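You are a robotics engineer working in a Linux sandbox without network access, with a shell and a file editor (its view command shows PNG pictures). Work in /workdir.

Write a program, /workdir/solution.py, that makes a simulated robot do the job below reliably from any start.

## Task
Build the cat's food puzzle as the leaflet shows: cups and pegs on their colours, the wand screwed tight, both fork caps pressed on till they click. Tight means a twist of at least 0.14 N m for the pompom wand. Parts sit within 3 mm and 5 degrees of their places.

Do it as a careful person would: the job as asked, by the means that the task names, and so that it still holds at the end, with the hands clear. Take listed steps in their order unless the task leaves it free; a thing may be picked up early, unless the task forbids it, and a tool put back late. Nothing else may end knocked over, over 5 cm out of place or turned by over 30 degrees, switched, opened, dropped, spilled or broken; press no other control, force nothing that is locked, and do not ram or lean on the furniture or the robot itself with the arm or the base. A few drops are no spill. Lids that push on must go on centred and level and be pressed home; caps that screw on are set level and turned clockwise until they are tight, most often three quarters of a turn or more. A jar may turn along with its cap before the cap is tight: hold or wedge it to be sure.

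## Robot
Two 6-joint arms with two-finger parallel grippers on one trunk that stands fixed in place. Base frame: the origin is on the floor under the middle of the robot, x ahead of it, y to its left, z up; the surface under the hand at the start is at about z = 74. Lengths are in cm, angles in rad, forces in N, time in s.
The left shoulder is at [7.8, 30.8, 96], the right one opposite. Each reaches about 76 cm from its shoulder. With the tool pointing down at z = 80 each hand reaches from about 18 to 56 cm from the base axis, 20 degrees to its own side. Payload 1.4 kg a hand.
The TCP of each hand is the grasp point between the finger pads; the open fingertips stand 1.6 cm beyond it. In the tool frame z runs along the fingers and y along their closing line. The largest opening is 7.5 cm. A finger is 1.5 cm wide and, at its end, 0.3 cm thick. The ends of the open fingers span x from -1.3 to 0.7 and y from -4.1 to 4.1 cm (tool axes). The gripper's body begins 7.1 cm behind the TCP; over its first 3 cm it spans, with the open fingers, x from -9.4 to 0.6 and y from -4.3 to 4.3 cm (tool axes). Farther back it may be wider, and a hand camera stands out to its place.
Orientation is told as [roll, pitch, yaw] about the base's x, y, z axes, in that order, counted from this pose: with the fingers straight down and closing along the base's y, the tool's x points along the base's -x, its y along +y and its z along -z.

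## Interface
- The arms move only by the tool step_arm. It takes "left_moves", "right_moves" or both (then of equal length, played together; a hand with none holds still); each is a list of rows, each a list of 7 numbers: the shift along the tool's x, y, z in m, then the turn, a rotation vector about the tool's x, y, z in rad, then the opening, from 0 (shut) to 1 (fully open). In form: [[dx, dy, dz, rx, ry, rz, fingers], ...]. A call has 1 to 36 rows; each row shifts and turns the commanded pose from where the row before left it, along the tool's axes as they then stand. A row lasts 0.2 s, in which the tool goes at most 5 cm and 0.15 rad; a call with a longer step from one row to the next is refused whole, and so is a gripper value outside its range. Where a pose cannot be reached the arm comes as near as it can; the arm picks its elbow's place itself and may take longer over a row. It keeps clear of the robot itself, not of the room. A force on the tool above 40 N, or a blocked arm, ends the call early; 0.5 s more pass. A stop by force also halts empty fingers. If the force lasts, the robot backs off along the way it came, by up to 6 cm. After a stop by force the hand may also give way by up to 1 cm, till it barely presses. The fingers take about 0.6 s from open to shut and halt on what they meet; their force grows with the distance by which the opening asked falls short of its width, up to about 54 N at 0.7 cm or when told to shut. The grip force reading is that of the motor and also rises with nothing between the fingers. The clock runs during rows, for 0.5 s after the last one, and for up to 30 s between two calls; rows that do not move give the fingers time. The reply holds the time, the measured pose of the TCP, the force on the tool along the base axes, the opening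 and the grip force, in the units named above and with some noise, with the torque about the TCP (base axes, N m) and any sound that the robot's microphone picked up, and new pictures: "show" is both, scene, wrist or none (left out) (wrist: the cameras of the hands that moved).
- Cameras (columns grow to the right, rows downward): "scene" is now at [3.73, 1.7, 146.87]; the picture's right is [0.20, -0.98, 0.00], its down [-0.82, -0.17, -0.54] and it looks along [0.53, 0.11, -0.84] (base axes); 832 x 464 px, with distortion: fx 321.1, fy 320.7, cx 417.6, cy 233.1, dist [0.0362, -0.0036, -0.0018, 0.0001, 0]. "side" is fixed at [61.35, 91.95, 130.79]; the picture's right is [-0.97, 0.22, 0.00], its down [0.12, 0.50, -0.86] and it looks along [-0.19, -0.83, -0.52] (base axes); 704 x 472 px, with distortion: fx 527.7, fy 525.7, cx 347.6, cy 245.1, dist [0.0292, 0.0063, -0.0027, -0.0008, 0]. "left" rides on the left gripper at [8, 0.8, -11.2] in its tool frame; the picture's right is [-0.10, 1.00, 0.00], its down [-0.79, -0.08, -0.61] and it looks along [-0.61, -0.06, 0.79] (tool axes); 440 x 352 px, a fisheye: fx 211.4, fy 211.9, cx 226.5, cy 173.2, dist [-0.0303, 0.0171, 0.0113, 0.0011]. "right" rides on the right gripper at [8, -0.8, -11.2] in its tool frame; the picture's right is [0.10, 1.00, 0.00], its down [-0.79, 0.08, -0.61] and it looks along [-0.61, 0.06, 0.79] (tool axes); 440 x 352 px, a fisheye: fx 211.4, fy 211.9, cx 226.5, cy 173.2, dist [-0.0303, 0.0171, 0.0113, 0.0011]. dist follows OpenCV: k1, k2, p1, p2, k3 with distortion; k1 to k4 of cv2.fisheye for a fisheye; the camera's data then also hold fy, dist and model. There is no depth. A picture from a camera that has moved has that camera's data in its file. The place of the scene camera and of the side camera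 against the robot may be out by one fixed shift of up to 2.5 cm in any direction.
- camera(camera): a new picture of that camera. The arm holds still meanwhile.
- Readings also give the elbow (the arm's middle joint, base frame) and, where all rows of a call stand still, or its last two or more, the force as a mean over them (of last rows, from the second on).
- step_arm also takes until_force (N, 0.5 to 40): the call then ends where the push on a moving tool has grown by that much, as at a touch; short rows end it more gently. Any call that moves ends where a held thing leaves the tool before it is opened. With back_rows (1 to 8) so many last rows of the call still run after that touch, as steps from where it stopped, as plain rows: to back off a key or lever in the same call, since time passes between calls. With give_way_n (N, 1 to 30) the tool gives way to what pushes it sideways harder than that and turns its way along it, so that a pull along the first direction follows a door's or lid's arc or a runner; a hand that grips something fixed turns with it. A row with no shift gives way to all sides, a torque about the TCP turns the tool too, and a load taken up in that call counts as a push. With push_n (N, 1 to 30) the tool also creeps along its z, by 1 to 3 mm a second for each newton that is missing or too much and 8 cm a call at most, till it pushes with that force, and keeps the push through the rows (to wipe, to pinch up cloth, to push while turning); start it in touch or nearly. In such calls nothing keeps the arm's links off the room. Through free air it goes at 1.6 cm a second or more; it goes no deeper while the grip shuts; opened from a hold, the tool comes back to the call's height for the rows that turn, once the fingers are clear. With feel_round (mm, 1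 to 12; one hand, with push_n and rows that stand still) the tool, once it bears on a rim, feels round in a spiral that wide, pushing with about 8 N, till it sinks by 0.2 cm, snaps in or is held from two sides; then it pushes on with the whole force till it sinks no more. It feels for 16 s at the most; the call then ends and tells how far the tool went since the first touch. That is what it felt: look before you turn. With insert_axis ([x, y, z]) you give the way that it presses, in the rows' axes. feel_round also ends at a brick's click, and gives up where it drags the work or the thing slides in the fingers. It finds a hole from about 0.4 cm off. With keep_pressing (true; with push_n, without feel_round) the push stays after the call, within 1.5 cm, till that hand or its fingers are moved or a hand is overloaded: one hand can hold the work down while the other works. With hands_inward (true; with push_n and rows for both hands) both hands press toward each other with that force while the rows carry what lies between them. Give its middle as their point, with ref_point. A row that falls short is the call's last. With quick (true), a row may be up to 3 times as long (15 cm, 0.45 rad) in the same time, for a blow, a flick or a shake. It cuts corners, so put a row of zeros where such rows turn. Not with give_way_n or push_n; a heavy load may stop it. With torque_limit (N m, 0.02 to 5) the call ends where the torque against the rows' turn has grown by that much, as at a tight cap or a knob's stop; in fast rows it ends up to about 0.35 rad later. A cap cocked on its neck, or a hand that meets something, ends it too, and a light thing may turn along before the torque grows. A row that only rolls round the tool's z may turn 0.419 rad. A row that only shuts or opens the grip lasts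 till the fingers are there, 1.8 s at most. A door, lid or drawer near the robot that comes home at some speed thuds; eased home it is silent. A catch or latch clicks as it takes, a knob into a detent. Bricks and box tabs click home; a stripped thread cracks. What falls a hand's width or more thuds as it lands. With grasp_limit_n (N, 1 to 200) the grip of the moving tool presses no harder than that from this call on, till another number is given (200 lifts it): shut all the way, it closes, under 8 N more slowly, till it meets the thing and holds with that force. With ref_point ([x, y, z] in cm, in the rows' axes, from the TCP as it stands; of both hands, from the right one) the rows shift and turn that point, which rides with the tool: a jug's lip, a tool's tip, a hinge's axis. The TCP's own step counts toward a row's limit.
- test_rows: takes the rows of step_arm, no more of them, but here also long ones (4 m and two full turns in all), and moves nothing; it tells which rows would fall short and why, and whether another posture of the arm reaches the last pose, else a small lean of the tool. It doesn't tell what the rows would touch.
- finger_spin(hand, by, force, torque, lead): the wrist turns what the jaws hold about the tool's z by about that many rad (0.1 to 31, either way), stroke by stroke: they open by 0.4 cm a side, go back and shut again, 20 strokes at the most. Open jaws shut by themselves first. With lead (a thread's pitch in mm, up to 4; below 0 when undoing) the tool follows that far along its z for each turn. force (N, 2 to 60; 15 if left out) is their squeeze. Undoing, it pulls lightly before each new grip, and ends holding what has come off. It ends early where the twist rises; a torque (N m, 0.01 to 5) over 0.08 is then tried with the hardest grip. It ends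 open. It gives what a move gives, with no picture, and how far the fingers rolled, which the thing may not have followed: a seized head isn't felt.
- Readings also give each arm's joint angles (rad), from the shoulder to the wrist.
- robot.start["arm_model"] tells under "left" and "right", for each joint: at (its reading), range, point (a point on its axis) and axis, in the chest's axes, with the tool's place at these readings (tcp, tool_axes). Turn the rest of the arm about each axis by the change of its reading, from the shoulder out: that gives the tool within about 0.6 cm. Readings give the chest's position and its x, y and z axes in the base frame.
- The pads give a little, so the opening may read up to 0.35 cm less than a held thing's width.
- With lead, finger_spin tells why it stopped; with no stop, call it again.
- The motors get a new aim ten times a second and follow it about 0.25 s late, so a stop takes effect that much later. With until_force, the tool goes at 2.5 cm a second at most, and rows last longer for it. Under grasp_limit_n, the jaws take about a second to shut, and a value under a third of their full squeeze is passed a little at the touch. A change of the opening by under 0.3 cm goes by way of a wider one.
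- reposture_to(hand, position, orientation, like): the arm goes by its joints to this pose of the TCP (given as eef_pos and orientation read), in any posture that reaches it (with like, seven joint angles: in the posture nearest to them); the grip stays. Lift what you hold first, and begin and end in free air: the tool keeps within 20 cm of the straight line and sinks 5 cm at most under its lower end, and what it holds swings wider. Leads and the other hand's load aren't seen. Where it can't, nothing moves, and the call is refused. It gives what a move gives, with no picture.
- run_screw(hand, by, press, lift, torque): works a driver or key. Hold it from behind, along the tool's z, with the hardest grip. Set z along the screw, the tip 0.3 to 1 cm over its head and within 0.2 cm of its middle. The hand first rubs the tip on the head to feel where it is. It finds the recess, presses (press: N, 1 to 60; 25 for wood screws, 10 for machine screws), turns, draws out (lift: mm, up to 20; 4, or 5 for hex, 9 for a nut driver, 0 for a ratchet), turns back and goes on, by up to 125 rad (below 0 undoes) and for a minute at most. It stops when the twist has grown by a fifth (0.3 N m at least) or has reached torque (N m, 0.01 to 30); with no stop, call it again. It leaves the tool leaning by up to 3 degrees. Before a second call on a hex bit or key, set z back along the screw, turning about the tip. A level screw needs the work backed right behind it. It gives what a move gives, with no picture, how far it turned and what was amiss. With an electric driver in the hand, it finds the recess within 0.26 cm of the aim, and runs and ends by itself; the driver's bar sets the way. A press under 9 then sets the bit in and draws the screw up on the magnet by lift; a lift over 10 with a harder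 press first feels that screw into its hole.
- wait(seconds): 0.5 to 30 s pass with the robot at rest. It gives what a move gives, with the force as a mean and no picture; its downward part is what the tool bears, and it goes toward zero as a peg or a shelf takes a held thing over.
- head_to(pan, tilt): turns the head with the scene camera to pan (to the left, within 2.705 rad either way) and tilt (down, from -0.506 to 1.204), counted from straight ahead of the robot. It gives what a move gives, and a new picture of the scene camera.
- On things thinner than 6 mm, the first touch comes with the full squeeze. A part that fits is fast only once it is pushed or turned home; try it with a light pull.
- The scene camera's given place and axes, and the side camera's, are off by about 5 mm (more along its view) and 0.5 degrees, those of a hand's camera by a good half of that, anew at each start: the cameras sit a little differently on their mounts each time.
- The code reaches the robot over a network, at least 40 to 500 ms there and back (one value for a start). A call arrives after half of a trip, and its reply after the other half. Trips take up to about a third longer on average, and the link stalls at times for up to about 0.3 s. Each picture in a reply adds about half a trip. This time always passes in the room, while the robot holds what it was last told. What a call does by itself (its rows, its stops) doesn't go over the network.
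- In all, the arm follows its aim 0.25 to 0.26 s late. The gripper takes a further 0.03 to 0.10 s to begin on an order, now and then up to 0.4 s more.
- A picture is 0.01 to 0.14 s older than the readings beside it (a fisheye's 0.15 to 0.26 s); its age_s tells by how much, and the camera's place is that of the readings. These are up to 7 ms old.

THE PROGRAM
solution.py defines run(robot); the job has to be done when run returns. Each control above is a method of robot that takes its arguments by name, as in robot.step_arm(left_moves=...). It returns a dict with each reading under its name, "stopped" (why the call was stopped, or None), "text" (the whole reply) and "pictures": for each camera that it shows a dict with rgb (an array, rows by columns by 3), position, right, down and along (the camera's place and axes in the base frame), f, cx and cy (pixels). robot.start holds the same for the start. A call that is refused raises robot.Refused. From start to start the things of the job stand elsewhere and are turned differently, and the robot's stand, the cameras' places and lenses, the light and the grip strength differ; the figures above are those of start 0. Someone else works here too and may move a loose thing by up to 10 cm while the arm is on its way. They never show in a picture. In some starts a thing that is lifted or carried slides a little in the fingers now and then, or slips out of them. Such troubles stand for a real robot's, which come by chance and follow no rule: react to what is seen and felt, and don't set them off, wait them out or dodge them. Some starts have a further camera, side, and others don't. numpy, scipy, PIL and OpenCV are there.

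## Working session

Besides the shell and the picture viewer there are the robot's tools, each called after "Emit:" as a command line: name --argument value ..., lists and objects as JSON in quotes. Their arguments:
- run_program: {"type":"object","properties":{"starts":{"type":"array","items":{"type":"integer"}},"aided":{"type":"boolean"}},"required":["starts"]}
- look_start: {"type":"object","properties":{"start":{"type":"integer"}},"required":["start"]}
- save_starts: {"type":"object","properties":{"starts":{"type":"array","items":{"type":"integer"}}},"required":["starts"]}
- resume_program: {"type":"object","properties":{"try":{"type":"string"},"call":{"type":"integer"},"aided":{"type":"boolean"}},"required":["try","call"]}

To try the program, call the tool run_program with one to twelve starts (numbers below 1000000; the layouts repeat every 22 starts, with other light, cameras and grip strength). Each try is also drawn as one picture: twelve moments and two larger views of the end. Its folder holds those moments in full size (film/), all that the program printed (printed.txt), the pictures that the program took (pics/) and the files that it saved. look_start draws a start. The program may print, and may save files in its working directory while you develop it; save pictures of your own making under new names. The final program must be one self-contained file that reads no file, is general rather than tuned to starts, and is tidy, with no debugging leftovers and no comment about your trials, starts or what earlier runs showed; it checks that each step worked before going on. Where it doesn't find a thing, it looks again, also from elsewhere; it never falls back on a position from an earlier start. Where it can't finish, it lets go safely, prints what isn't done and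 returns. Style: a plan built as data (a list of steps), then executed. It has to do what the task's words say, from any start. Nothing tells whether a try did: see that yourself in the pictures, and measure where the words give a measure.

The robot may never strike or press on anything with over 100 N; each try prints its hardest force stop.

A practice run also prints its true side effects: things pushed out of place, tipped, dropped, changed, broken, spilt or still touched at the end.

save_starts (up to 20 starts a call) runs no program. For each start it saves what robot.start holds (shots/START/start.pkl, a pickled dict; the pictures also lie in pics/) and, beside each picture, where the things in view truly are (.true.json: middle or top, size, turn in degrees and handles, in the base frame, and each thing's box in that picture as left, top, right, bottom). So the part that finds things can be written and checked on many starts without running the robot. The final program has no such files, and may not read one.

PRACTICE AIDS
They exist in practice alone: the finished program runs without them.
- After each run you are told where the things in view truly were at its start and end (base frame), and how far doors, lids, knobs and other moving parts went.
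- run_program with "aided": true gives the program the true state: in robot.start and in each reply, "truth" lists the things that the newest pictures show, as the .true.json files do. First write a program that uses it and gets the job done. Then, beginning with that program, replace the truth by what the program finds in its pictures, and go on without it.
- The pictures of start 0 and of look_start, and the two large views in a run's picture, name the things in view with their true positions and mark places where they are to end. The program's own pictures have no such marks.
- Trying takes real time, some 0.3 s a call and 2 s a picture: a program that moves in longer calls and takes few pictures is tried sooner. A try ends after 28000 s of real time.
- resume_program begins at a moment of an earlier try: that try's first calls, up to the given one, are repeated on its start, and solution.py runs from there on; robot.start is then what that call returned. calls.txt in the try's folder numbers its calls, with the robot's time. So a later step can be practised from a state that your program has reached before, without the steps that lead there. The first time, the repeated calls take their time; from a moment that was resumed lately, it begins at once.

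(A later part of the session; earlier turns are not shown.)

Emit:
run_program --starts '[122,123,124,125,126,127,128,129,130,131,132,133]'

```text
start 122: the program ran to its end; ended at 1855 s after 749 calls; force stops 0; side effects: none; picture: runs/042_start122/film.png
truly, at the start (base frame, cm): puzzle board middle [57.2, 11.6, 75.6], turned -95.0 degrees; treat cup middle [36.8, 7.3, 75.5], turned -55.0 degrees; cup lid middle [58.6, 46.1, 75.5], turned -74.0 degrees; treat cup middle [48.9, 49.7, 75.5], turned -133.0 degrees; cup lid middle [38.4, 60.0, 75.5], turned -165.0 degrees; treat cup middle [36.7, 34.6, 75.5], turned -100.0 degrees; cup lid middle [63.0, 33.4, 75.5], turned 158.0 degrees; wavy fence middle [47.5, -10.5, 76.6], turned -90.0 degrees; wavy fence middle [47.5, -14.5, 76.6], turned -90.0 degrees; wavy fence middle [47.5, -18.5, 76.6], turned -90.0 degrees; tall peg middle [60.5, -12.8, 77.9], turned -90.0 degrees; tall peg middle [56.0, -10.5, 77.9], turned -90.0 degrees; tall peg middle [56.0, -19.7, 77.9], turned -90.0 degrees; short peg middle [70.5, -23.8, 76.2], turned -170.0 degrees; short peg middle [36.8, -37.2, 76.2], turned 167.0 degrees; drum fork middle [47.5, -23.5, 78.1], turned -90.0 degrees
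truly, at the end (base frame, cm): puzzle board middle [51.1, 12.4, 75.6], turned -89.0 degrees; treat cup middle [44.2, 24.5, 76.7], turned -44.0 degrees; cup lid middle [44.3, 18.5, 79.0], turned -113.0 degrees; treat cup middle [44.3, 18.5, 76.7], turned 166.0 degrees; cup lid middle [44.2, 24.5, 79.0], turned 125.0 degrees; treat cup middle [44.4, 12.4, 76.7], turned 134.0 degrees; cup lid middle [44.4, 12.4, 79.0], turned 129.0 degrees; wavy fence middle [46.6, -1.5, 77.4], turned -89.0 degrees; wavy fence middle [46.5, 2.1, 77.4], turned -89.0 degrees; wavy fence middle [46.4, 5.7, 77.4], turned -89.0 degrees; tall peg middle [59.4, -1.0, 78.7], turned -78.0 degrees; tall peg middle [59.3, 3.4, 78.7], turned -58.0 degrees; tall peg middle [59.2, 7.9, 78.7], turned -60.0 degrees; short peg middle [55.0, 1.1, 77.5], turned -138.0 degrees; short peg middle [54.9, 5.6, 77.5], turned -169.0 degrees; drum fork middle [56.0, 15.2, 78.9], turned -89.0 degrees
the puzzle is built

start 123: the program ran to its end; ended at 1676 s after 690 calls; force stops 0; side effects: none; picture: runs/042_start123/film.png
truly, at the start (base frame, cm): puzzle board middle [39.5, 0.3, 75.6], turned 132.0 degrees; treat cup middle [47.3, 24.7, 75.5], turned -95.0 degrees; cup lid middle [40.2, 25.2, 75.5], turned 65.0 degrees; treat cup middle [27.8, 41.1, 75.5], turned 37.0 degrees; cup lid middle [60.7, 40.1, 75.5], turned -168.0 degrees; treat cup middle [30.2, 23.8, 75.5], turned -41.0 degrees; cup lid middle [40.6, 33.7, 75.5], turned 145.0 degrees; wavy fence middle [48.8, -30.4, 76.6], turned -87.0 degrees; wavy fence middle [49.0, -34.4, 76.6], turned -87.0 degrees; wavy fence middle [49.1, -38.4, 76.6], turned -87.0 degrees; tall peg middle [61.9, -32.1, 77.9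], turned -87.0 degrees; tall peg middle [57.3, -30.0, 77.9], turned -87.0 degrees; tall peg middle [57.7, -39.2, 77.9], turned -87.0 degrees; short peg middle [61.9, -24.4, 76.2], turned -79.0 degrees; short peg middle [35.8, -25.0, 76.2], turned -115.0 degrees; drum fork middle [49.4, -43.4, 78.1], turned -87.0 degrees
truly, at the end (base frame, cm): puzzle board middle [39.5, 0.3, 75.6], turned 132.0 degrees; treat cup middle [52.6, -4.3, 76.7], turned -128.0 degrees; cup lid middle [48.4, 0.2, 79.0], turned 37.0 degrees; treat cup middle [48.5, 0.2, 76.7], turned -73.0 degrees; cup lid middle [44.5, 4.6, 79.0], turned 147.0 degrees; treat cup middle [44.5, 4.6, 76.7], turned -9.0 degrees; cup lid middle [52.6, -4.4, 79.0], turned 102.0 degrees; wavy fence middle [38.6, 8.4, 77.4], turned -48.0 degrees; wavy fence middle [36.2, 11.1, 77.4], turned -48.0 degrees; wavy fence middle [33.7, 13.8, 77.4], turned -48.0 degrees; tall peg middle [24.4, 5.1, 78.7], turned 12.0 degrees; tall peg middle [30.3, -1.5, 78.7], turned -18.0 degrees; tall peg middle [27.4, 1.8, 78.7], turned -18.0 degrees; short peg middle [29.2, 6.4, 77.5], turned -25.0 degrees; short peg middle [32.1, 3.1, 77.5], turned -30.0 degrees; drum fork middle [37.5, -5.0, 78.9], turned -48.0 degrees
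the puzzle is built

start 124: the program ran to its end; ended at 1636 s after 712 calls; force stops 0; side effects: none; picture: runs/042_start124/film.png
truly, at the start (base frame, cm): puzzle board middle [42.2, 12.7, 75.6], turned 9.0 degrees; treat cup middle [57.7, 57.9, 75.5], turned 167.0 degrees; cup lid middle [39.8, 35.6, 75.5], turned -92.0 degrees; treat cup middle [30.8, 31.8, 75.5], turned -95.0 degrees; cup lid middle [48.1, 37.6, 75.5], turned -138.0 degrees; treat cup middle [23.8, 30.8, 75.5], turned -113.0 degrees; cup lid middle [67.5, 56.6, 75.5], turned -180.0 degrees; wavy fence middle [47.2, -8.3, 76.6], turned -86.0 degrees; wavy fence middle [47.5, -12.3, 76.6], turned -86.0 degrees; wavy fence middle [47.8, -16.3, 76.6], turned -86.0 degrees; tall peg middle [60.4, -9.7, 77.9], turned -86.0 degrees; tall peg middle [55.7, -7.7, 77.9], turned -86.0 degrees; tall peg middle [56.3, -16.9, 77.9], turned -86.0 degrees; short peg middle [38.7, -31.9, 76.2], turned 112.0 degrees; short peg middle [64.0, 10.6, 76.2], turned 85.0 degrees; drum fork middle [48.1, -21.3, 78.1], turned -86.0 degrees
truly, at the end (base frame, cm): puzzle board middle [42.2, 12.7, 75.6], turned 9.0 degrees; treat cup middle [31.2, 4.2, 76.7], turned 98.0 degrees; cup lid middle [31.3, 4.2, 79.0], turned -141.0 degrees; treat cup middle [37.1, 5.2, 76.7], turned -143.0 degrees; cup lid middle [37.1, 5.2, 79.0], turned 156.0 degrees; treat cup middle [43.1, 6.1, 76.7], turned -140.0 degrees; cup lid middle [43.2, 6.1, 79.0], turned 144.0 degrees; wavy fence middle [49.5, 9.0, 77.4], turned 9.0 degrees; wavy fence middle [53.1, 9.6, 77.4], turned -170.0 degrees; wavy fence middle [56.6, 10.2, 77.4], turned -170.0 degrees; tall peg middle [50.0, 22.0, 78.7],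 turned -111.0 degrees; tall peg middle [45.7, 21.4, 78.7], turned -51.0 degrees; tall peg middle [54.4, 22.7, 78.7], turned -101.0 degrees; short peg middle [52.9, 18.1, 77.5], turned -149.0 degrees; short peg middle [48.5, 17.4, 77.5], turned 65.0 degrees; drum fork middle [38.8, 17.2, 78.9], turned -171.0 degrees
the puzzle is built

start 125: the program ran to its end; ended at 2130 s after 954 calls; force stops 2, the hardest at 45 N; side effects: none; picture: runs/042_start125/film.png
truly, at the start (base frame, cm): puzzle board middle [45.5, -0.8, 75.6], turned -175.0 degrees; treat cup middle [27.4, 17.1, 75.5], turned 98.0 degrees; cup lid middle [47.0, 21.1, 75.5], turned -54.0 degrees; treat cup middle [35.4, 23.1, 75.5], turned -81.0 degrees; cup lid middle [62.5, 19.9, 75.5], turned 159.0 degrees; treat cup middle [50.8, 42.2, 75.5], turned -51.0 degrees; cup lid middle [71.6, 22.6, 75.5], turned -74.0 degrees; wavy fence middle [52.2, -23.4, 76.6], turned -90.0 degrees; wavy fence middle [52.3, -27.4, 76.6], turned -90.0 degrees; wavy fence middle [52.3, -31.4, 76.6], turned -90.0 degrees; tall peg middle [65.2, -25.6, 77.9], turned -90.0 degrees; tall peg middle [60.7, -23.3, 77.9], turned -90.0 degrees; tall peg middle [60.8, -32.5, 77.9], turned -90.0 degrees; short peg middle [36.7, -33.1, 76.2], turned 149.0 degrees; short peg middle [42.7, -16.1, 76.2], turned 42.0 degrees; drum fork middle [52.3, -36.4, 78.1], turned -90.0 degrees
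truly, at the end (base frame, cm): puzzle board middle [45.5, -0.8, 75.6], turned -175.0 degrees; treat cup middle [57.1, 6.8, 76.7], turned 137.0 degrees; cup lid middle [57.1, 6.8, 79.0], turned -72.0 degrees; treat cup middle [51.0, 6.3, 76.7], turned -93.0 degrees; cup lid middle [51.0, 6.3, 79.0], turned 140.0 degrees; treat cup middle [45.0, 5.8, 76.7], turned -47.0 degrees; cup lid middle [45.0, 5.8, 79.0], turned -112.0 degrees; wavy fence middle [31.3, 2.7, 77.4], turned 5.0 degrees; wavy fence middle [34.9, 3.0, 77.4], turned 5.0 degrees; wavy fence middle [38.5, 3.3, 77.4], turned 5.0 degrees; tall peg middle [32.6, -10.0, 78.7], turned -55.0 degrees; tall peg middle [37.0, -9.6, 78.7], turned -67.0 degrees; tall peg middle [41.4, -9.2, 78.7], turned -56.0 degrees; short peg middle [34.4, -5.4, 77.5], turned 153.0 degrees; short peg middle [38.8, -5.0, 77.5], turned 157.0 degrees; drum fork middle [48.5, -5.6, 78.9], turned 5.0 degrees
the puzzle is built

start 126: the program ran to its end; ended at 1895 s after 805 calls; force stops 0; side effects: none; picture: runs/042_start126/film.png
truly, at the start (base frame, cm): puzzle board middle [51.8, 6.9, 75.6], turned 5.0 degrees; treat cup middle [46.3, 31.0, 75.5], turned 101.0 degrees; cup lid middle [45.0, 40.0, 75.5], turned 52.0 degrees; treat cup middle [34.2, 25.9, 75.5], turned 127.0 degrees; cup lid middle [47.2, 56.0, 75.5], turned 99.0 degrees; treat cup middle [48.4, 64.0, 75.5], turned -105.0 degrees; cup lid middle [36.4, 42.8, 75.5], turned 123.0 degrees; wavy fence middle [43.0, -12.4, 76.6], turned -109.0 degrees; wavy fence middle [41.7, -16.2, 76.6], turned -109.0 degrees; wavy fence middle [40.4, -19.9, 76.6], turned -109.0 degrees; tall peg middle [54.5, -18.8, 77.9], turned -109.0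 degrees; tall peg middle [51.0, -15.2, 77.9], turned -109.0 degrees; tall peg middle [48.0, -23.9, 77.9], turned -109.0 degrees; short peg middle [68.0, -12.4, 76.2], turned -71.0 degrees; short peg middle [44.5, -39.5, 74.8], turned -19.0 degrees; drum fork middle [38.7, -24.7, 78.1], turned -109.0 degrees
truly, at the end (base frame, cm): puzzle board middle [42.3, 4.6, 75.6], turned -23.0 degrees; treat cup middle [28.5, 3.3, 76.7], turned 48.0 degrees; cup lid middle [33.9, 0.9, 79.0], turned -20.0 degrees; treat cup middle [34.0, 0.9, 76.7], turned 87.0 degrees; cup lid middle [39.5, -1.3, 79.0], turned 29.0 degrees; treat cup middle [39.5, -1.4, 76.7], turned -108.0 degrees; cup lid middle [28.6, 3.3, 79.0], turned 51.0 degrees; wavy fence middle [53.1, -5.2, 77.4], turned -23.0 degrees; wavy fence middle [49.8, -3.9, 77.4], turned -23.0 degrees; wavy fence middle [46.5, -2.4, 77.4], turned -23.0 degrees; tall peg middle [53.9, 8.4, 78.7], turned -64.0 degrees; tall peg middle [49.9, 10.1, 78.7], turned -93.0 degrees; tall peg middle [58.0, 6.7, 78.7], turned -74.0 degrees; short peg middle [50.2, 5.2, 77.5], turned -21.0 degrees; short peg middle [54.3, 3.5, 77.5], turned 52.0 degrees; drum fork middle [41.9, 10.2, 78.9], turned -23.0 degrees
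the puzzle is built

start 127: the program ran to its end; ended at 1600 s after 687 calls; force stops 0; side effects: none; picture: runs/042_start127/film.png
truly, at the start (base frame, cm): puzzle board middle [42.7, 10.6, 75.6], turned -175.0 degrees; treat cup middle [35.2, 26.7, 75.5], turned -99.0 degrees; cup lid middle [60.6, 29.4, 75.5], turned -75.0 degrees; treat cup middle [41.8, 51.1, 75.5], turned 141.0 degrees; cup lid middle [53.7, 37.0, 75.5], turned 157.0 degrees; treat cup middle [41.9, 26.9, 75.5], turned -67.0 degrees; cup lid middle [51.6, 48.3, 75.5], turned 96.0 degrees; wavy fence middle [36.5, -14.2, 76.6], turned -93.0 degrees; wavy fence middle [36.3, -18.2, 76.6], turned -93.0 degrees; wavy fence middle [36.1, -22.2, 76.6], turned -93.0 degrees; tall peg middle [49.4, -17.2, 77.9], turned -93.0 degrees; tall peg middle [45.0, -14.7, 77.9], turned -93.0 degrees; tall peg middle [44.5, -23.9, 77.9], turned -93.0 degrees; short peg middle [78.7, -11.4, 76.2], turned 117.0 degrees; short peg middle [41.8, -7.2, 76.2], turned -117.0 degrees; drum fork middle [35.8, -27.2, 78.1], turned -93.0 degrees
truly, at the end (base frame, cm): puzzle board middle [42.7, 10.6, 75.6], turned -175.0 degrees; treat cup middle [54.2, 18.2, 76.7], turned -4.0 degrees; cup lid middle [42.3, 17.2, 79.0], turned -87.0 degrees; treat cup middle [48.3, 17.7, 76.7], turned 54.0 degrees; cup lid middle [54.2, 18.2, 79.0], turned 129.0 degrees; treat cup middle [42.4, 17.2, 76.7], turned -55.0 degrees; cup lid middle [48.2, 17.7, 79.0], turned 54.0 degrees; wavy fence middle [35.7, 14.9, 77.4], turned -175.0 degrees; wavy fence middle [28.6, 14.3, 77.4], turned 5.0 degrees; wavy fence middle [32.2, 14.5, 77.4], turned 5.0 degrees; tall peg middle [29.8, 1.4, 78.7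], turned -35.0 degrees; tall peg middle [34.2, 1.8, 78.7], turned -115.0 degrees; tall peg middle [38.6, 2.2, 78.7], turned -86.0 degrees; short peg middle [31.7, 6.0, 77.5], turned 161.0 degrees; short peg middle [36.0, 6.4, 77.5], turned -31.0 degrees; drum fork middle [45.7, 5.8, 78.9], turned 5.0 degrees
the puzzle is built

start 128: the program ran to its end; ended at 1928 s after 891 calls; force stops 0; side effects: none; picture: runs/042_start128/film.png
truly, at the start (base frame, cm): puzzle board middle [54.2, 5.7, 75.6], turned 89.0 degrees; treat cup middle [44.1, 33.7, 75.5], turned 14.0 degrees; cup lid middle [64.6, 45.8, 75.5], turned 130.0 degrees; treat cup middle [37.8, 61.2, 75.5], turned 155.0 degrees; cup lid middle [35.3, 14.6, 75.5], turned -91.0 degrees; treat cup middle [30.3, 24.9, 75.5], turned 6.0 degrees; cup lid middle [61.6, 58.3, 75.5], turned 5.0 degrees; wavy fence middle [47.5, -15.5, 76.6], turned -90.0 degrees; wavy fence middle [47.5, -19.5, 76.6], turned -90.0 degrees; wavy fence middle [47.5, -23.5, 76.6], turned -90.0 degrees; tall peg middle [60.5, -17.8, 77.9], turned -90.0 degrees; tall peg middle [56.0, -15.5, 77.9], turned -90.0 degrees; tall peg middle [56.0, -24.7, 77.9], turned -90.0 degrees; short peg middle [39.2, -4.5, 76.2], turned -50.0 degrees; short peg middle [69.1, -2.1, 76.2], turned -177.0 degrees; drum fork middle [47.5, -28.5, 78.1], turned -90.0 degrees
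truly, at the end (base frame, cm): puzzle board middle [42.6, 7.9, 75.6], turned 71.0 degrees; treat cup middle [45.0, -5.7, 76.7], turned -33.0 degrees; cup lid middle [46.8, -0.2, 79.0], turned 64.0 degrees; treat cup middle [46.8, -0.1, 76.7], turned 77.0 degrees; cup lid middle [44.9, -5.6, 79.0], turned -101.0 degrees; treat cup middle [48.7, 5.6, 76.7], turned -8.0 degrees; cup lid middle [48.6, 5.7, 79.0], turned -118.0 degrees; wavy fence middle [50.3, 16.1, 77.4], turned -109.0 degrees; wavy fence middle [49.2, 12.7, 77.4], turned 71.0 degrees; wavy fence middle [51.5, 19.5, 77.4], turned -108.0 degrees; tall peg middle [39.3, 23.4, 78.7], turned -69.0 degrees; tall peg middle [37.9, 19.2, 78.7], turned -49.0 degrees; tall peg middle [36.5, 15.0, 78.7], turned -51.0 degrees; short peg middle [41.4, 15.7, 77.5], turned -56.0 degrees; short peg middle [42.8, 19.8, 77.5], turned -178.0 degrees; drum fork middle [33.5, -3.4, 78.9], turned -109.0 degrees
the puzzle is built

start 129: the program ran to its end; ended at 1711 s after 840 calls; force stops 0; side effects: none; picture: runs/042_start129/film.png
truly, at the start (base frame, cm): puzzle board middle [43.4, -3.8, 75.6], turned 2.0 degrees; treat cup middle [45.9, 20.0, 75.5], turned 99.0 degrees; cup lid middle [30.3, 44.1, 75.5], turned -148.0 degrees; treat cup middle [34.9, 13.0, 75.5], turned 149.0 degrees; cup lid middle [43.5, 44.7, 75.5], turned -45.0 degrees; treat cup middle [65.2, 7.4, 75.5], turned 114.0 degrees; cup lid middle [60.9, 32.2, 75.5], turned -108.0 degrees; wavy fence middle [51.4, -22.3, 76.6], turned -106.0 degrees; wavy fence middle [50.4, -26.1, 76.6], turned -106.0 degrees; wavy fence middle [49.3, -30.0, 76.6], turned -106.0 degrees; tall peg middle [63.4, -28.0, 77.9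], turned -106.0 degrees; tall peg middle [59.6, -24.6, 77.9], turned -106.0 degrees; tall peg middle [57.2, -33.4, 77.9], turned -106.0 degrees; short peg middle [67.7, -7.3, 76.2], turned 31.0 degrees; short peg middle [66.9, -12.4, 76.2], turned 22.0 degrees; drum fork middle [48.0, -34.8, 78.1], turned -106.0 degrees
truly, at the end (base frame, cm): puzzle board middle [39.3, -2.0, 75.6], turned -12.0 degrees; treat cup middle [26.0, -5.9, 76.7], turned 51.0 degrees; cup lid middle [26.0, -5.8, 79.0], turned 120.0 degrees; treat cup middle [31.9, -7.2, 76.7], turned -18.0 degrees; cup lid middle [31.9, -7.2, 79.0], turned -119.0 degrees; treat cup middle [37.7, -8.5, 76.7], turned 143.0 degrees; cup lid middle [37.7, -8.4, 79.0], turned -160.0 degrees; wavy fence middle [51.8, -9.7, 77.4], turned -12.0 degrees; wavy fence middle [48.3, -8.9, 77.4], turned -12.0 degrees; wavy fence middle [44.7, -8.1, 77.4], turned -12.0 degrees; tall peg middle [54.4, 2.8, 78.7], turned -53.0 degrees; tall peg middle [50.1, 3.8, 78.7], turned -53.0 degrees; tall peg middle [45.7, 4.7, 78.7], turned -74.0 degrees; short peg middle [51.3, -0.9, 77.5], turned 53.0 degrees; short peg middle [46.9, -0.1, 77.5], turned 104.0 degrees; drum fork middle [37.8, 3.4, 78.9], turned 167.0 degrees
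the puzzle is built

start 130: the program ran to its end; ended at 1508 s after 721 calls; force stops 0; side effects: none; picture: runs/042_start130/film.png
truly, at the start (base frame, cm): puzzle board middle [56.3, 17.4, 75.6], turned -88.0 degrees; treat cup middle [32.3, 43.2, 75.5], turned 149.0 degrees; cup lid middle [45.5, 45.0, 75.5], turned -142.0 degrees; treat cup middle [63.0, 56.5, 75.5], turned 7.0 degrees; cup lid middle [31.6, 27.8, 75.5], turned -146.0 degrees; treat cup middle [36.6, 6.9, 75.5], turned 93.0 degrees; cup lid middle [52.0, 54.2, 75.5], turned -161.0 degrees; wavy fence middle [47.6, -5.9, 76.6], turned -90.0 degrees; wavy fence middle [47.6, -9.9, 76.6], turned -90.0 degrees; wavy fence middle [47.6, -13.9, 76.6], turned -90.0 degrees; tall peg middle [60.6, -8.2, 77.9], turned -90.0 degrees; tall peg middle [56.1, -5.9, 77.9], turned -90.0 degrees; tall peg middle [56.1, -15.1, 77.9], turned -90.0 degrees; short peg middle [35.4, -27.0, 76.2], turned -74.0 degrees; short peg middle [31.3, 2.3, 76.2], turned -123.0 degrees; drum fork middle [47.6, -18.9, 78.1], turned -90.0 degrees
truly, at the end (base frame, cm): puzzle board middle [50.1, 17.7, 75.6], turned -82.0 degrees; treat cup middle [41.9, 29.0, 76.7], turned 94.0 degrees; cup lid middle [42.7, 23.0, 79.0], turned -166.0 degrees; treat cup middle [42.7, 23.0, 76.7], turned -31.0 degrees; cup lid middle [42.0, 29.0, 79.0], turned -146.0 degrees; treat cup middle [43.5, 17.0, 76.7], turned 76.0 degrees; cup lid middle [43.5, 17.0, 79.0], turned 102.0 degrees; wavy fence middle [47.2, 3.5, 77.4], turned -82.0 degrees; wavy fence middle [46.7, 7.0, 77.4], turned -83.0 degrees; wavy fence middle [46.2, 10.6, 77.4], turned -82.0 degrees; tall peg middle [59.9, 5.4, 78.7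], turned -103.0 degrees; tall peg middle [58.6, 14.1, 78.7], turned -11.0 degrees; tall peg middle [59.3, 9.7, 78.7], turned -72.0 degrees; short peg middle [55.2, 7.0, 77.5], turned 4.0 degrees; short peg middle [54.6, 11.3, 77.5], turned -45.0 degrees; drum fork middle [54.7, 21.0, 78.9], turned -83.0 degrees
the puzzle is built

start 131: the program ran to its end; ended at 1593 s after 829 calls; force stops 0; side effects: none; picture: runs/042_start131/film.png
truly, at the start (base frame, cm): puzzle board middle [56.6, 0.9, 75.6], turned -87.0 degrees; treat cup middle [35.3, 10.6, 75.5], turned -135.0 degrees; cup lid middle [30.4, 32.5, 75.5], turned 67.0 degrees; treat cup middle [56.3, 33.4, 75.5], turned -143.0 degrees; cup lid middle [44.7, 30.3, 75.5], turned -27.0 degrees; treat cup middle [47.0, 22.4, 75.5], turned 164.0 degrees; cup lid middle [61.4, 48.8, 75.5], turned -176.0 degrees; wavy fence middle [47.5, -20.5, 76.6], turned -90.0 degrees; wavy fence middle [47.5, -24.5, 76.6], turned -90.0 degrees; wavy fence middle [47.5, -28.5, 76.6], turned -90.0 degrees; tall peg middle [60.5, -22.8, 77.9], turned -90.0 degrees; tall peg middle [56.0, -20.5, 77.9], turned -90.0 degrees; tall peg middle [56.0, -29.7, 77.9], turned -90.0 degrees; short peg middle [36.5, -39.2, 76.2], turned 20.0 degrees; short peg middle [66.7, -27.3, 76.2], turned 40.0 degrees; drum fork middle [47.5, -33.5, 78.1], turned -90.0 degrees
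truly, at the end (base frame, cm): puzzle board middle [44.3, 0.7, 75.6], turned -89.0 degrees; treat cup middle [37.6, 12.9, 76.7], turned -138.0 degrees; cup lid middle [37.6, 12.9, 79.0], turned 36.0 degrees; treat cup middle [37.6, 6.9, 76.7], turned 175.0 degrees; cup lid middle [37.6, 6.9, 79.0], turned -24.0 degrees; treat cup middle [37.7, 0.9, 76.7], turned 36.0 degrees; cup lid middle [37.7, 0.9, 79.0], turned 126.0 degrees; wavy fence middle [39.8, -13.2, 77.4], turned -89.0 degrees; wavy fence middle [39.7, -9.5, 77.4], turned -89.0 degrees; wavy fence middle [39.6, -5.9, 77.4], turned -89.0 degrees; tall peg middle [52.6, -12.8, 78.7], turned -80.0 degrees; tall peg middle [52.5, -8.4, 78.7], turned -79.0 degrees; tall peg middle [52.5, -3.9, 78.7], turned -51.0 degrees; short peg middle [48.0, -6.2, 77.5], turned 66.0 degrees; short peg middle [48.1, -10.6, 77.5], turned 40.0 degrees; drum fork middle [49.1, 14.4, 78.9], turned 91.0 degrees
the puzzle is built

start 132: the program ran to its end; ended at 1525 s after 708 calls; force stops 0; side effects: none; picture: runs/042_start132/film.png
truly, at the start (base frame, cm): puzzle board middle [52.2, 6.0, 75.6], turned -84.0 degrees; treat cup middle [60.4, 35.3, 75.5], turned 18.0 degrees; cup lid middle [29.2, 35.7, 75.5], turned 24.0 degrees; treat cup middle [30.0, 47.6, 75.5], turned -138.0 degrees; cup lid middle [47.9, 34.3, 75.5], turned -9.0 degrees; treat cup middle [31.4, 25.7, 75.5], turned -149.0 degrees; cup lid middle [39.6, 50.7, 75.5], turned 81.0 degrees; wavy fence middle [44.3, -15.7, 76.6], turned -92.0 degrees; wavy fence middle [44.2, -19.7, 76.6], turned -92.0 degrees; wavy fence middle [44.1, -23.7, 76.6], turned -92.0 degrees; tall peg middle [57.2, -18.4, 77.9], turned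 -92.0 degrees; tall peg middle [52.8, -16.0, 77.9], turned -92.0 degrees; tall peg middle [52.5, -25.2, 77.9], turned -92.0 degrees; short peg middle [69.2, -1.2, 76.2], turned -7.0 degrees; short peg middle [71.7, -34.4, 76.2], turned 29.0 degrees; drum fork middle [43.9, -28.7, 78.1], turned -92.0 degrees
truly, at the end (base frame, cm): puzzle board middle [42.3, 5.3, 75.6], turned -86.0 degrees; treat cup middle [34.7, 17.0, 76.7], turned -8.0 degrees; cup lid middle [34.7, 16.9, 79.0], turned -15.0 degrees; treat cup middle [35.2, 11.0, 76.7], turned 95.0 degrees; cup lid middle [35.6, 5.0, 79.0], turned -85.0 degrees; treat cup middle [35.6, 5.0, 76.7], turned 96.0 degrees; cup lid middle [35.2, 11.0, 79.0], turned 44.0 degrees; wavy fence middle [38.5, -8.8, 77.4], turned -86.0 degrees; wavy fence middle [38.3, -5.3, 77.4], turned -86.0 degrees; wavy fence middle [37.9, -1.7, 77.4], turned -86.0 degrees; tall peg middle [51.3, -7.7, 78.7], turned -77.0 degrees; tall peg middle [50.9, -3.3, 78.7], turned -76.0 degrees; tall peg middle [50.6, 1.1, 78.7], turned -57.0 degrees; short peg middle [46.7, -5.8, 77.5], turned -3.0 degrees; short peg middle [46.4, -1.4, 77.5], turned 73.0 degrees; drum fork middle [46.3, 19.2, 78.9], turned -86.0 degrees
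the puzzle is built

start 133: the program ran to its end; ended at 1429 s after 680 calls; force stops 0; side effects: none; picture: runs/042_start133/film.png
truly, at the start (base frame, cm): puzzle board middle [55.0, 1.3, 75.6], turned -88.0 degrees; treat cup middle [47.7, 56.0, 75.5], turned -102.0 degrees; cup lid middle [32.6, 8.6, 75.5], turned -160.0 degrees; treat cup middle [53.0, 36.3, 75.5], turned -86.0 degrees; cup lid middle [56.0, 27.9, 75.5], turned -158.0 degrees; treat cup middle [29.1, 22.0, 75.5], turned -94.0 degrees; cup lid middle [36.5, 48.4, 75.5], turned 107.0 degrees; wavy fence middle [52.5, -21.3, 76.6], turned -108.0 degrees; wavy fence middle [51.2, -25.1, 76.6], turned -108.0 degrees; wavy fence middle [50.0, -28.9, 76.6], turned -108.0 degrees; tall peg middle [64.1, -27.5, 77.9], turned -108.0 degrees; tall peg middle [60.5, -23.9, 77.9], turned -108.0 degrees; tall peg middle [57.7, -32.7, 77.9], turned -108.0 degrees; short peg middle [36.4, -31.8, 76.2], turned -116.0 degrees; short peg middle [31.1, -11.6, 76.2], turned 171.0 degrees; drum fork middle [48.5, -33.7, 78.1], turned -108.0 degrees
truly, at the end (base frame, cm): puzzle board middle [49.7, 5.0, 75.6], turned -83.0 degrees; treat cup middle [41.7, 16.4, 76.7], turned 100.0 degrees; cup lid middle [41.6, 16.4, 79.0], turned -148.0 degrees; treat cup middle [42.4, 10.4, 76.7], turned -120.0 degrees; cup lid middle [43.1, 4.4, 79.0], turned 128.0 degrees; treat cup middle [43.1, 4.4, 76.7], turned 175.0 degrees; cup lid middle [42.3, 10.3, 79.0], turned 72.0 degrees; wavy fence middle [46.6, -9.2, 77.4], turned -83.0 degrees; wavy fence middle [46.2, -5.7, 77.4], turned -83.0 degrees; wavy fence middle [45.8, -2.1, 77.4], turned -83.0 degrees; tall peg middle [59.4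, -7.5, 78.7], turned -83.0 degrees; tall peg middle [58.2, 1.2, 78.7], turned -63.0 degrees; tall peg middle [58.8, -3.1, 78.7], turned -74.0 degrees; short peg middle [54.2, -1.5, 77.5], turned -81.0 degrees; short peg middle [54.7, -5.9, 77.5], turned 146.0 degrees; drum fork middle [54.4, 8.2, 78.9], turned -83.0 degrees
the puzzle is built
```

```bash
cd /workdir; for d in runs/042_*; do echo $d $(grep -a END $d/say.txt | cut -c1-120); grep -a -E '!!!!|next_carry.*none|LOOKFAIL|left the tool|force' $d/say.txt | cut -c1-210; done; ls runs/042_start125 runs/042_start125/film
```

```text
runs/042_start122 749 1855s END cpu 98 wall 2793
 252  652s   recover !!!! Trouble: the cap is not where it was
 299  794s   recover !!!! Trouble: the cap can't be handed over
runs/042_start123 690 1676s END cpu 89 wall 2548
 590 1421s   recover !!!! Trouble: the lid is not where it was
runs/042_start124 712 1636s END cpu 91 wall 2760
runs/042_start125 954 2130s END cpu 154 wall 3271
 300  658s      ~ step_arm heard: thud stopped in row 14 (left hand): the held thing left the tool; the commanded pose is now the measured one
 301  660s   recover !!!! Trouble: the cap slipped out of the fingers
 370  826s      ~ step_arm stopped in row 8 (right hand): the held thing left the tool; the commanded pose is now the measured one
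 371  827s   recover !!!! Trouble: the short peg slipped out of the fingers
 412  936s      ~ step_arm stopped in row 5 (right hand): the force on the tool changed by as much as was asked; the commanded pose now lies on the row's line, as far along as the tool got
 413  937s   recover !!!! Trouble: the fingers met something on their way
 423  961s      ~ step_arm stopped in row 6 (right hand): the force on the tool changed by as much as was asked; the commanded pose now lies on the row's line, as far along as the tool got
 424  962s   recover !!!! Trouble: the fingers met something on their way
 434  985s      ~ step_arm stopped in row 5 (right hand): the force on the tool passed its limit at 45 N (the readings are from after the stop); the commanded pose is now the measured one
 435  987s   recover !!!! Trouble: the fingers met something on their way
 445 1012s      ~ step_arm stopped in row 5 (right hand): the force on the tool changed by as much as was asked; the commanded pose now lies on the row's line, as far along as the tool got
 446 1013s   recover !!!! Trouble: the fingers met something on their way
 455 1037s      ~ step_arm stopped in row 6 (right hand): the force on the tool passed its limit at 40 N (the readings are from after the stop); the commanded pose is now the measured one
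 456 1039s   recover !!!! Trouble: the fingers met something on their way
 466 1065s      ~ step_arm stopped in row 5 (right hand): the force on the tool changed by as much as was asked; the commanded pose now lies on the row's line, as far along as the tool got
 467 1066s   recover !!!! Trouble: the fingers met something on their way
 902 1953s      ~ step_arm stopped in row 12 (left hand): the held thing left the tool; the commanded pose is now the measured one
 903 1955s   recover !!!! Trouble: the lid slipped out of the fingers
runs/042_start126 805 1895s END cpu 141 wall 2959
 224  578s      ~ step_arm stopped in row 20 (left hand): the held thing left the tool; the commanded pose is now the measured one
 225  580s   recover !!!! Trouble: the cap slipped out of the fingers
 329  862s      ~ step_arm stopped in row 6 (right hand): the force on the tool changed by as much as was asked; the commanded pose now lies on the row's line, as far along as the tool got
 330  864s   recover !!!! Trouble: the fingers met something on their way
 667 1556s   recover !!!! Changed: the cup lies a little otherwise
runs/042_start127 687 1600s END cpu 99 wall 2637
 478 1126s       ~ step_arm stopped in row 1 (right hand): the held thing left the tool; the commanded pose is now the measured one
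 483 1135s     LOOKFAIL right the fence slipped out of the fingers
 483 1135s   recover !!!! Trouble: the fence slipped out of the fingers
runs/042_start128 891 1928s END cpu 122 wall 3070
 361  811s   recover !!!! Trouble: there is no clear way for the arm
 602 1300s   recover !!!! Changed: the fence lies a little otherwise
runs/042_start129 840 1710s END cpu 116 wall 2926
 185  452s   recover !!!! Trouble: the hand with the fork was stopped
 250  559s       ~ step_arm stopped in row 1 (left hand): the held thing left the tool; the commanded pose is now the measured one
 251  561s   recover !!!! Trouble: the drum slipped out of the fingers
runs/042_start130 721 1508s END cpu 82 wall 2375
 273  615s   recover !!!! Changed: the cap lies a little otherwise
runs/042_start131 829 1593s END cpu 94 wall 2740
 784 1456s   recover !!!! Changed: the lid lies a little otherwise
runs/042_start132 708 1524s END cpu 97 wall 2395
runs/042_start133 680 1429s END cpu 91 wall 2312
runs/042_start125:
calls.txt
film
film.png
lk
o
pics
printed.txt
say.txt
solution.py
st

runs/042_start125/film:
00_0s.png
01_56s.png
02_156s.png
03_249s.png
04_396s.png
05_609s.png
06_887s.png
07_996s.png
08_1132s.png
09_1401s.png
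10_1933s.png
11_2130s.png
```

View /workdir/runs/042_start125/film.png

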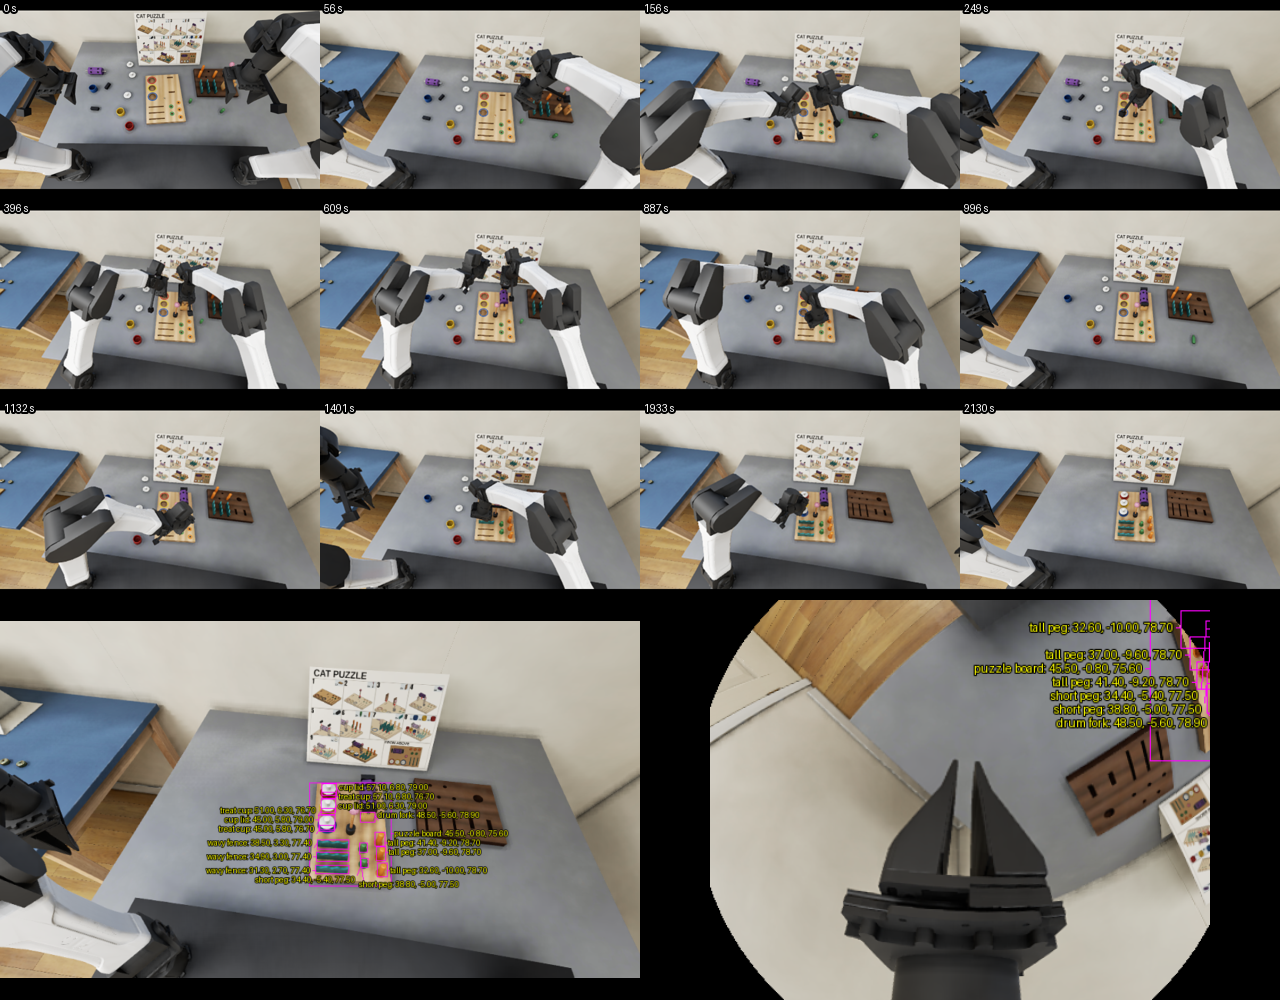

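```bash
cd /workdir; awk '$1>=400 && $1<=490 && $2 ~ /s$/' runs/042_start125/say.txt | grep -a -v -E "find_standing|find_missing|print trouble" | cut -c1-190 | head -70
```

```text
 400  901s     dn [0.2 0.0 0.3]d [-0.1 0.1 0.7]mm lag [ 1.24 -0.03 -0.76] F [0.6, 0.2, 0.4] Tq [0.03, 0.01, 0.0] w 1.48 58.7 
 400  901s    = sink_straight [0.2 0.0 0.3]d [-0.1 0.1 0.7]mm F0
 401  902s    bear [0.3 0.1 0.3]d [0.7 0.1 -1.4]mm lag [-2.32  1.03 -6.17] F [0.6, 2.3, 10.0] Tq [0.06, 0.06, -0.02] w 1.48 58.7 
 401  902s    = sits_home True [0.3 0.1 0.3]d [0.7 0.1 -1.4]mm
 401  902s   let_go 
 405  908s    = look l good 301 bias [0.0 0.1 0.1]d [-0.0 0.9 -0.5]mm
 405  908s    = look r good 460 bias [-0.3 0.2 -0.3]d [0.5 -2.6 -2.1]mm
 405  908s    = still_there True 0.61 off [-0.1 0.8 -0.4]d [-0.1 -0.2 -1.5]mm
 405  908s   = next_carry green short peg at (37.8 -33.9 74.8 y-8 l90) right g0 t45 w1.6 -> board(11.4 3.6 1.2 y0 l0) (3s cpu; total cpu 60 wall 1421)
 405  908s   pick short peg
 410  932s    = look r good 100 bias [0.2 -0.1 -0.1]d [0.3 0.1 0.1]mm
 410  932s    = spot 0.67 moved [0.0 -0.0 0.9]d [0.7 1.0 -1.1]mm
 412  936s      ~ step_arm stopped in row 5 (right hand): the force on the tool changed by as much as was asked; the commanded pose now lies on the row's line, as far along as the tool got
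 413  937s   recover !!!! Trouble: the fingers met something on their way
 418  946s   = next_carry green short peg at (37.8 -33.8 74.8 y-8 l90) right g2 t52 w1.6 -> board(13.6 8.0 1.2 y0 l0) (4s cpu; total cpu 65 wall 1465)
 418  946s   pick short peg
 421  957s    = look r good 75 bias [0.1 -0.0 0.0]d [0.3 0.5 0.0]mm
 421  957s    = spot 0.74 moved [-0.0 -0.0 -1.9]d [0.9 -1.6 -2.2]mm
 423  961s      ~ step_arm stopped in row 6 (right hand): the force on the tool changed by as much as was asked; the commanded pose now lies on the row's line, as far along as the tool got
 424  962s   recover !!!! Trouble: the fingers met something on their way
 429  970s   = next_carry green short peg at (37.9 -34.0 74.8 y-9 l90) right g0 t45 w1.6 -> board(11.4 3.6 1.2 y0 l0) (4s cpu; total cpu 70 wall 1494)
 429  970s   pick short peg
 431  981s    = look r good 93 bias [0.1 -0.1 0.1]d [0.5 0.9 0.2]mm
 431  981s    = spot 0.73 moved [0.0 -0.0 1.9]d [1.6 1.1 -3.4]mm
 434  985s      ~ step_arm stopped in row 5 (right hand): the force on the tool passed its limit at 45 N (the readings are from after the stop); the commanded pose is now the measured one
 435  987s   recover !!!! Trouble: the fingers met something on their way
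 440  996s   = next_carry green short peg at (38.1 -33.8 74.8 y-8 l90) right g2 t52 w1.6 -> board(13.6 8.0 1.2 y0 l0) (6s cpu; total cpu 77 wall 1527)
 440  996s   pick short peg
 443 1009s    = look r good 77 bias [0.1 -0.0 -0.2]d [0.1 -0.3 -0.1]mm
 443 1009s    = spot 0.71 moved [0.0 0.0 -0.8]d [0.7 -0.3 -3.7]mm
 445 1012s      ~ step_arm stopped in row 5 (right hand): the force on the tool changed by as much as was asked; the commanded pose now lies on the row's line, as far along as the tool got
 446 1013s   recover !!!! Trouble: the fingers met something on their way
 451 1022s   = next_carry green short peg at (38.2 -33.9 74.8 y-8 l90) right g0 t45 w1.6 -> board(11.4 3.6 1.2 y0 l0) (6s cpu; total cpu 83 wall 1559)
 451 1022s   pick short peg
 453 1034s    = look r good 90 bias [0.1 -0.1 0.1]d [0.4 0.7 0.1]mm
 453 1034s    = spot 0.73 moved [0.0 -0.0 -0.5]d [-1.8 -0.3 -2.6]mm
 455 1037s      ~ step_arm stopped in row 6 (right hand): the force on the tool passed its limit at 40 N (the readings are from after the stop); the commanded pose is now the measured one
 456 1039s   recover !!!! Trouble: the fingers met something on their way
 461 1048s   = next_carry green short peg at (38.0 -33.9 74.8 y-9 l90) right g20 t60 w1.6 HANDED -> board(11.4 3.6 1.2 y0 l0) (6s cpu; total cpu 90 wall 1593)
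 461 1048s   pick short peg
 463 1060s    = look r good 73 bias [0.1 -0.0 0.0]d [0.4 0.4 0.2]mm
 463 1060s    = spot 0.79 moved [0.0 0.0 0.5]d [-1.6 0.2 -1.9]mm
 466 1065s      ~ step_arm stopped in row 5 (right hand): the force on the tool changed by as much as was asked; the commanded pose now lies on the row's line, as far along as the tool got
 467 1066s   recover !!!! Trouble: the fingers met something on their way
 470 1073s   = next_carry green short peg at (37.8 -33.9 74.8 y-8 l90) right g22 t75 w1.6 HANDED -> board(11.4 3.6 1.2 y0 l0) (6s cpu; total cpu 97 wall 1627)
 470 1073s   pick short peg
 471 1084s    = look r good 25 bias [0.1 -0.1 -0.1]d [0.6 0.0 0.5]mm
 471 1084s    = spot 0.81 moved [0.0 -0.0 0.0]d [0.1 -0.7 -2.4]mm
 473 1087s    = reach_in miss [0.1 0.2 -0.1]d [1.0 0.5 0.9]mm
 474 1088s    = look r good 17 bias [0.0 0.0 -0.0]d [0.0 -0.2 -0.0]mm
 475 1090s    mv lag [ 0.47  1.52 -1.6 ] F [0.6, -0.3, 0.0] Tq [0.02, 0.0, 0.0] w 1.38 59.0 
 476 1091s   picked lag [0.78 1.04 0.13] F [0.7, -0.2, -1.0] Tq [-0.04, -0.01, -0.02] w 1.38 59.4 
 476 1091s   hand_over right
 476 1091s    = best_meeting 2.4 (45.1 -7.3 87.8 y92 l69)g11 t44 w1.6
 479 1106s    = look l good 437 bias [0.0 0.0 -0.0]d [-0.2 -0.1 -0.6]mm
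 480 1108s    = look r good 420 bias [-0.0 0.2 -0.1]d [-0.7 -1.3 -1.3]mm
 480 1108s    = look_at_load 28/36 12/17 moved [-0.2 0.1 -0.0]d [-1.0 -1.0 1.0]mm
 484 1112s    = reach_in miss [-0.0 0.1 0.0]d [-0.8 -0.5 -0.4]mm
 485 1113s    = look l good 402 bias [0.1 0.0 -0.0]d [-0.1 0.3 -1.0]mm
 487 1116s    = reach_in miss [0.1 -0.0 0.2]d [0.2 0.5 1.2]mm
 488 1117s    mv lag [ 1.36 -0.13 -3.8 ] F [-1.3, 1.9, -0.1] Tq [-0.23, -0.17, -0.18] w 1.41 58.7 
```

```bash
cd /workdir; awk '$1>=320 && $1<=331 && $2 ~ /s$/' runs/042_start126/say.txt | cut -c1-200 | head; echo; awk '$1>=352 && $1<=364 && $2 ~ /s$/' runs/042_start128/say.txt | cut -c1-200 | head -20; echo; awk '$1>=178 && $1<=190 && $2 ~ /s$/' runs/042_start129/say.txt | cut -c1-200 | head -20
```

```text
 322  844s    = hover [0.2 0.0 -0.0]d [-0.1 0.9 3.6]mm
 323  846s    bear [0.4 0.0 0.4]d [-1.5 4.3 -1.2]mm lag [ 0.69 -0.19  2.24] F [-3.1, -2.2, 1.6] Tq [0.0, -0.02, -0.02] w 1.54 49.9 
 323  846s   let_go 
 326  850s    = look r good 222 bias [0.1 0.0 -0.2]d [0.4 -1.5 0.7]mm
 326  850s    = still_there True 0.91 off [-0.3 0.1 -0.0]d [0.9 -0.4 -1.2]mm
 326  850s   = next_carry black cap at (59.4 -6.2 74.0 y90 l0) right g9 t55 w4.2 -> board(-2.6 5.0 7.8 y0 l0) (2s cpu; total cpu 70 wall 1307)
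 326  850s   pick cap
 327  858s    = look r good 270 bias [-0.5 -0.3 0.2]d [-4.6 -1.7 0.9]mm
 327  858s    = spot 0.89 moved [0.0 0.0 -0.4]d [5.6 1.2 -1.6]mm
 328  860s     = settle off 3.00 room 0.2 

 352  797s       ~ step_arm hardest press of base, trunk or arm so far: 42 N
 352  797s     bear [-8.3 11.4 -0.7]d [-4.6 -12.8 13.9]mm lag [-0.38 -2.27 -2.32] F [-0.9, 0.5, 0.6] Tq [0.0, -0.03, 0.0] w 4.12 53.1 
 353  798s       ~ step_arm hardest press of base, trunk or arm so far: 42 N
 353  798s     bear [-8.3 11.4 -0.9]d [-7.0 -19.2 14.5]mm lag [ 0.33 -2.73 -0.84] F [-1.0, 0.5, 0.5] Tq [0.01, -0.04, -0.01] w 4.12 52.8 
 354  799s       ~ step_arm hardest press of base, trunk or arm so far: 42 N
 354  799s     bear [-8.3 11.5 -0.7]d [-9.8 -26.1 16.7]mm lag [-0.11 -2.07 -2.38] F [-1.1, 0.0, 0.3] Tq [-0.01, 0.0, -0.02] w 4.12 53.0 
 355  803s       ~ step_arm hardest press of base, trunk or arm so far: 42 N
 355  803s     bear [-1.7 1.2 -0.6]d [-14.4 -33.0 12.4]mm lag [-0.12 -0.95 -1.26] F [-1.1, 0.5, 0.1] Tq [-0.02, -0.01, 0.0] w 4.12 53.3 
 356  804s      ~ step_arm hardest press of base, trunk or arm so far: 42 N
 356  804s    bear [-3.9 1.5 -0.7]d [-8.2 -16.8 15.5]mm lag [-14.6   13.9   -7.13] F [3.8, -2.3, 10.5] Tq [0.02, 0.09, 0.08] w 4.12 53.5 
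 357  806s      ~ step_arm hardest press of base, trunk or arm so far: 42 N
 357  806s    bear [-0.9 1.0 -0.2]d [-5.3 -11.3 15.7]mm lag [-14.47  14.09  -6.87] F [0.7, -1.6, 10.7] Tq [-0.07, 0.07, 0.04] w 4.12 53.0 
 358  807s      ~ step_arm hardest press of base, trunk or arm so far: 42 N
 358  807s    bear [1.5 -0.7 -0.1]d [0.6 1.1 12.7]mm lag [-9.11 10.16 -6.28] F [1.4, -2.5, 7.9] Tq [-0.1, -0.03, 0.03] w 4.12 53.2 
 359  808s      ~ step_arm hardest press of base, trunk or arm so far: 42 N
 359  808s    bear [0.8 -0.1 -0.0]d [0.2 1.9 11.3]mm lag [-9.28 11.12 -9.28] F [1.3, -1.6, 14.9] Tq [-0.16, 0.0, 0.03] w 4.12 53.0 
 359  808s    = look l good 194 bias [-0.5 -0.8 -0.2]d [1.0 -3.7 1.4]mm
 360  810s     ~ step_arm hardest press of base, trunk or arm so far: 42 N
 361  811s     ~ step_arm hardest press of base, trunk or arm so far: 42 N
 361  811s    hook_in pull [-1. -1.]

 178  439s     dn [0.1 0.1 0.0]d [-0.1 0.4 14.9]mm lag [-0.23 -0.55 -0.29] F [-0.6, -0.6, 0.4] Tq [0.02, 0.04, -0.01] w 3.52 59.7 
 179  440s     dn [-0.2 -0.3 -0.2]d [0.1 -0.4 11.6]mm lag [ 0.08 -0.31  0.34] F [0.3, 0.7, 0.5] Tq [-0.02, 0.0, 0.0] w 3.52 59.7 
 180  441s     dn [-0.2 -0.3 -0.2]d [0.7 -0.5 9.3]mm lag [-0.35 -0.05 -0.07] F [1.1, 0.3, 3.7] Tq [0.05, -0.07, -0.01] w 3.52 60.0 
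 181  442s     dn [-0.1 -0.0 -0.0]d [-0.1 -0.4 8.7]mm lag [ 0.01  0.12 -2.16] F [-0.2, -1.7, 6.7] Tq [-0.1, -0.06, 0.03] w 3.52 60.2 
 181  442s    = sink_straight [-0.1 -0.0 -0.0]d [-0.1 -0.4 8.7]mm F7
 182  444s     bear [-0.4 -0.5 -0.5]d [0.6 -0.6 8.9]mm lag [-0.22 -1.61 -1.71] F [-0.8, -1.4, 4.4] Tq [0.02, -0.05, 0.01] w 3.52 60.2 
 183  448s     bear [-0.7 -0.5 -0.3]d [0.8 -0.4 9.3]mm lag [-0.81 -1.72 -1.77] F [1.7, 1.2, 7.7] Tq [-0.02, -0.1, -0.03] w 3.52 59.4 
 184  451s     bear [-0.1 -0.4 -0.5]d [0.5 0.5 9.3]mm lag [ 1.27 -2.33 -1.49] F [-0.4, -1.6, 1.5] Tq [0.02, -0.01, -0.03] w 3.52 60.6 
 185  452s       ~ step_arm right hand out of reach, approached as far as the arm can: row 4 (row 4: the arm would meet the other arm; short by 0.5 cm and 0.0 rad)
 185  452s   recover !!!! Trouble: the hand with the fork was stopped
 185  452s    print trouble: the hand with the fork was stopped
 186  454s   press_in tilt 4 view 0.66 0.06 room 9.6 gap 2.5
```

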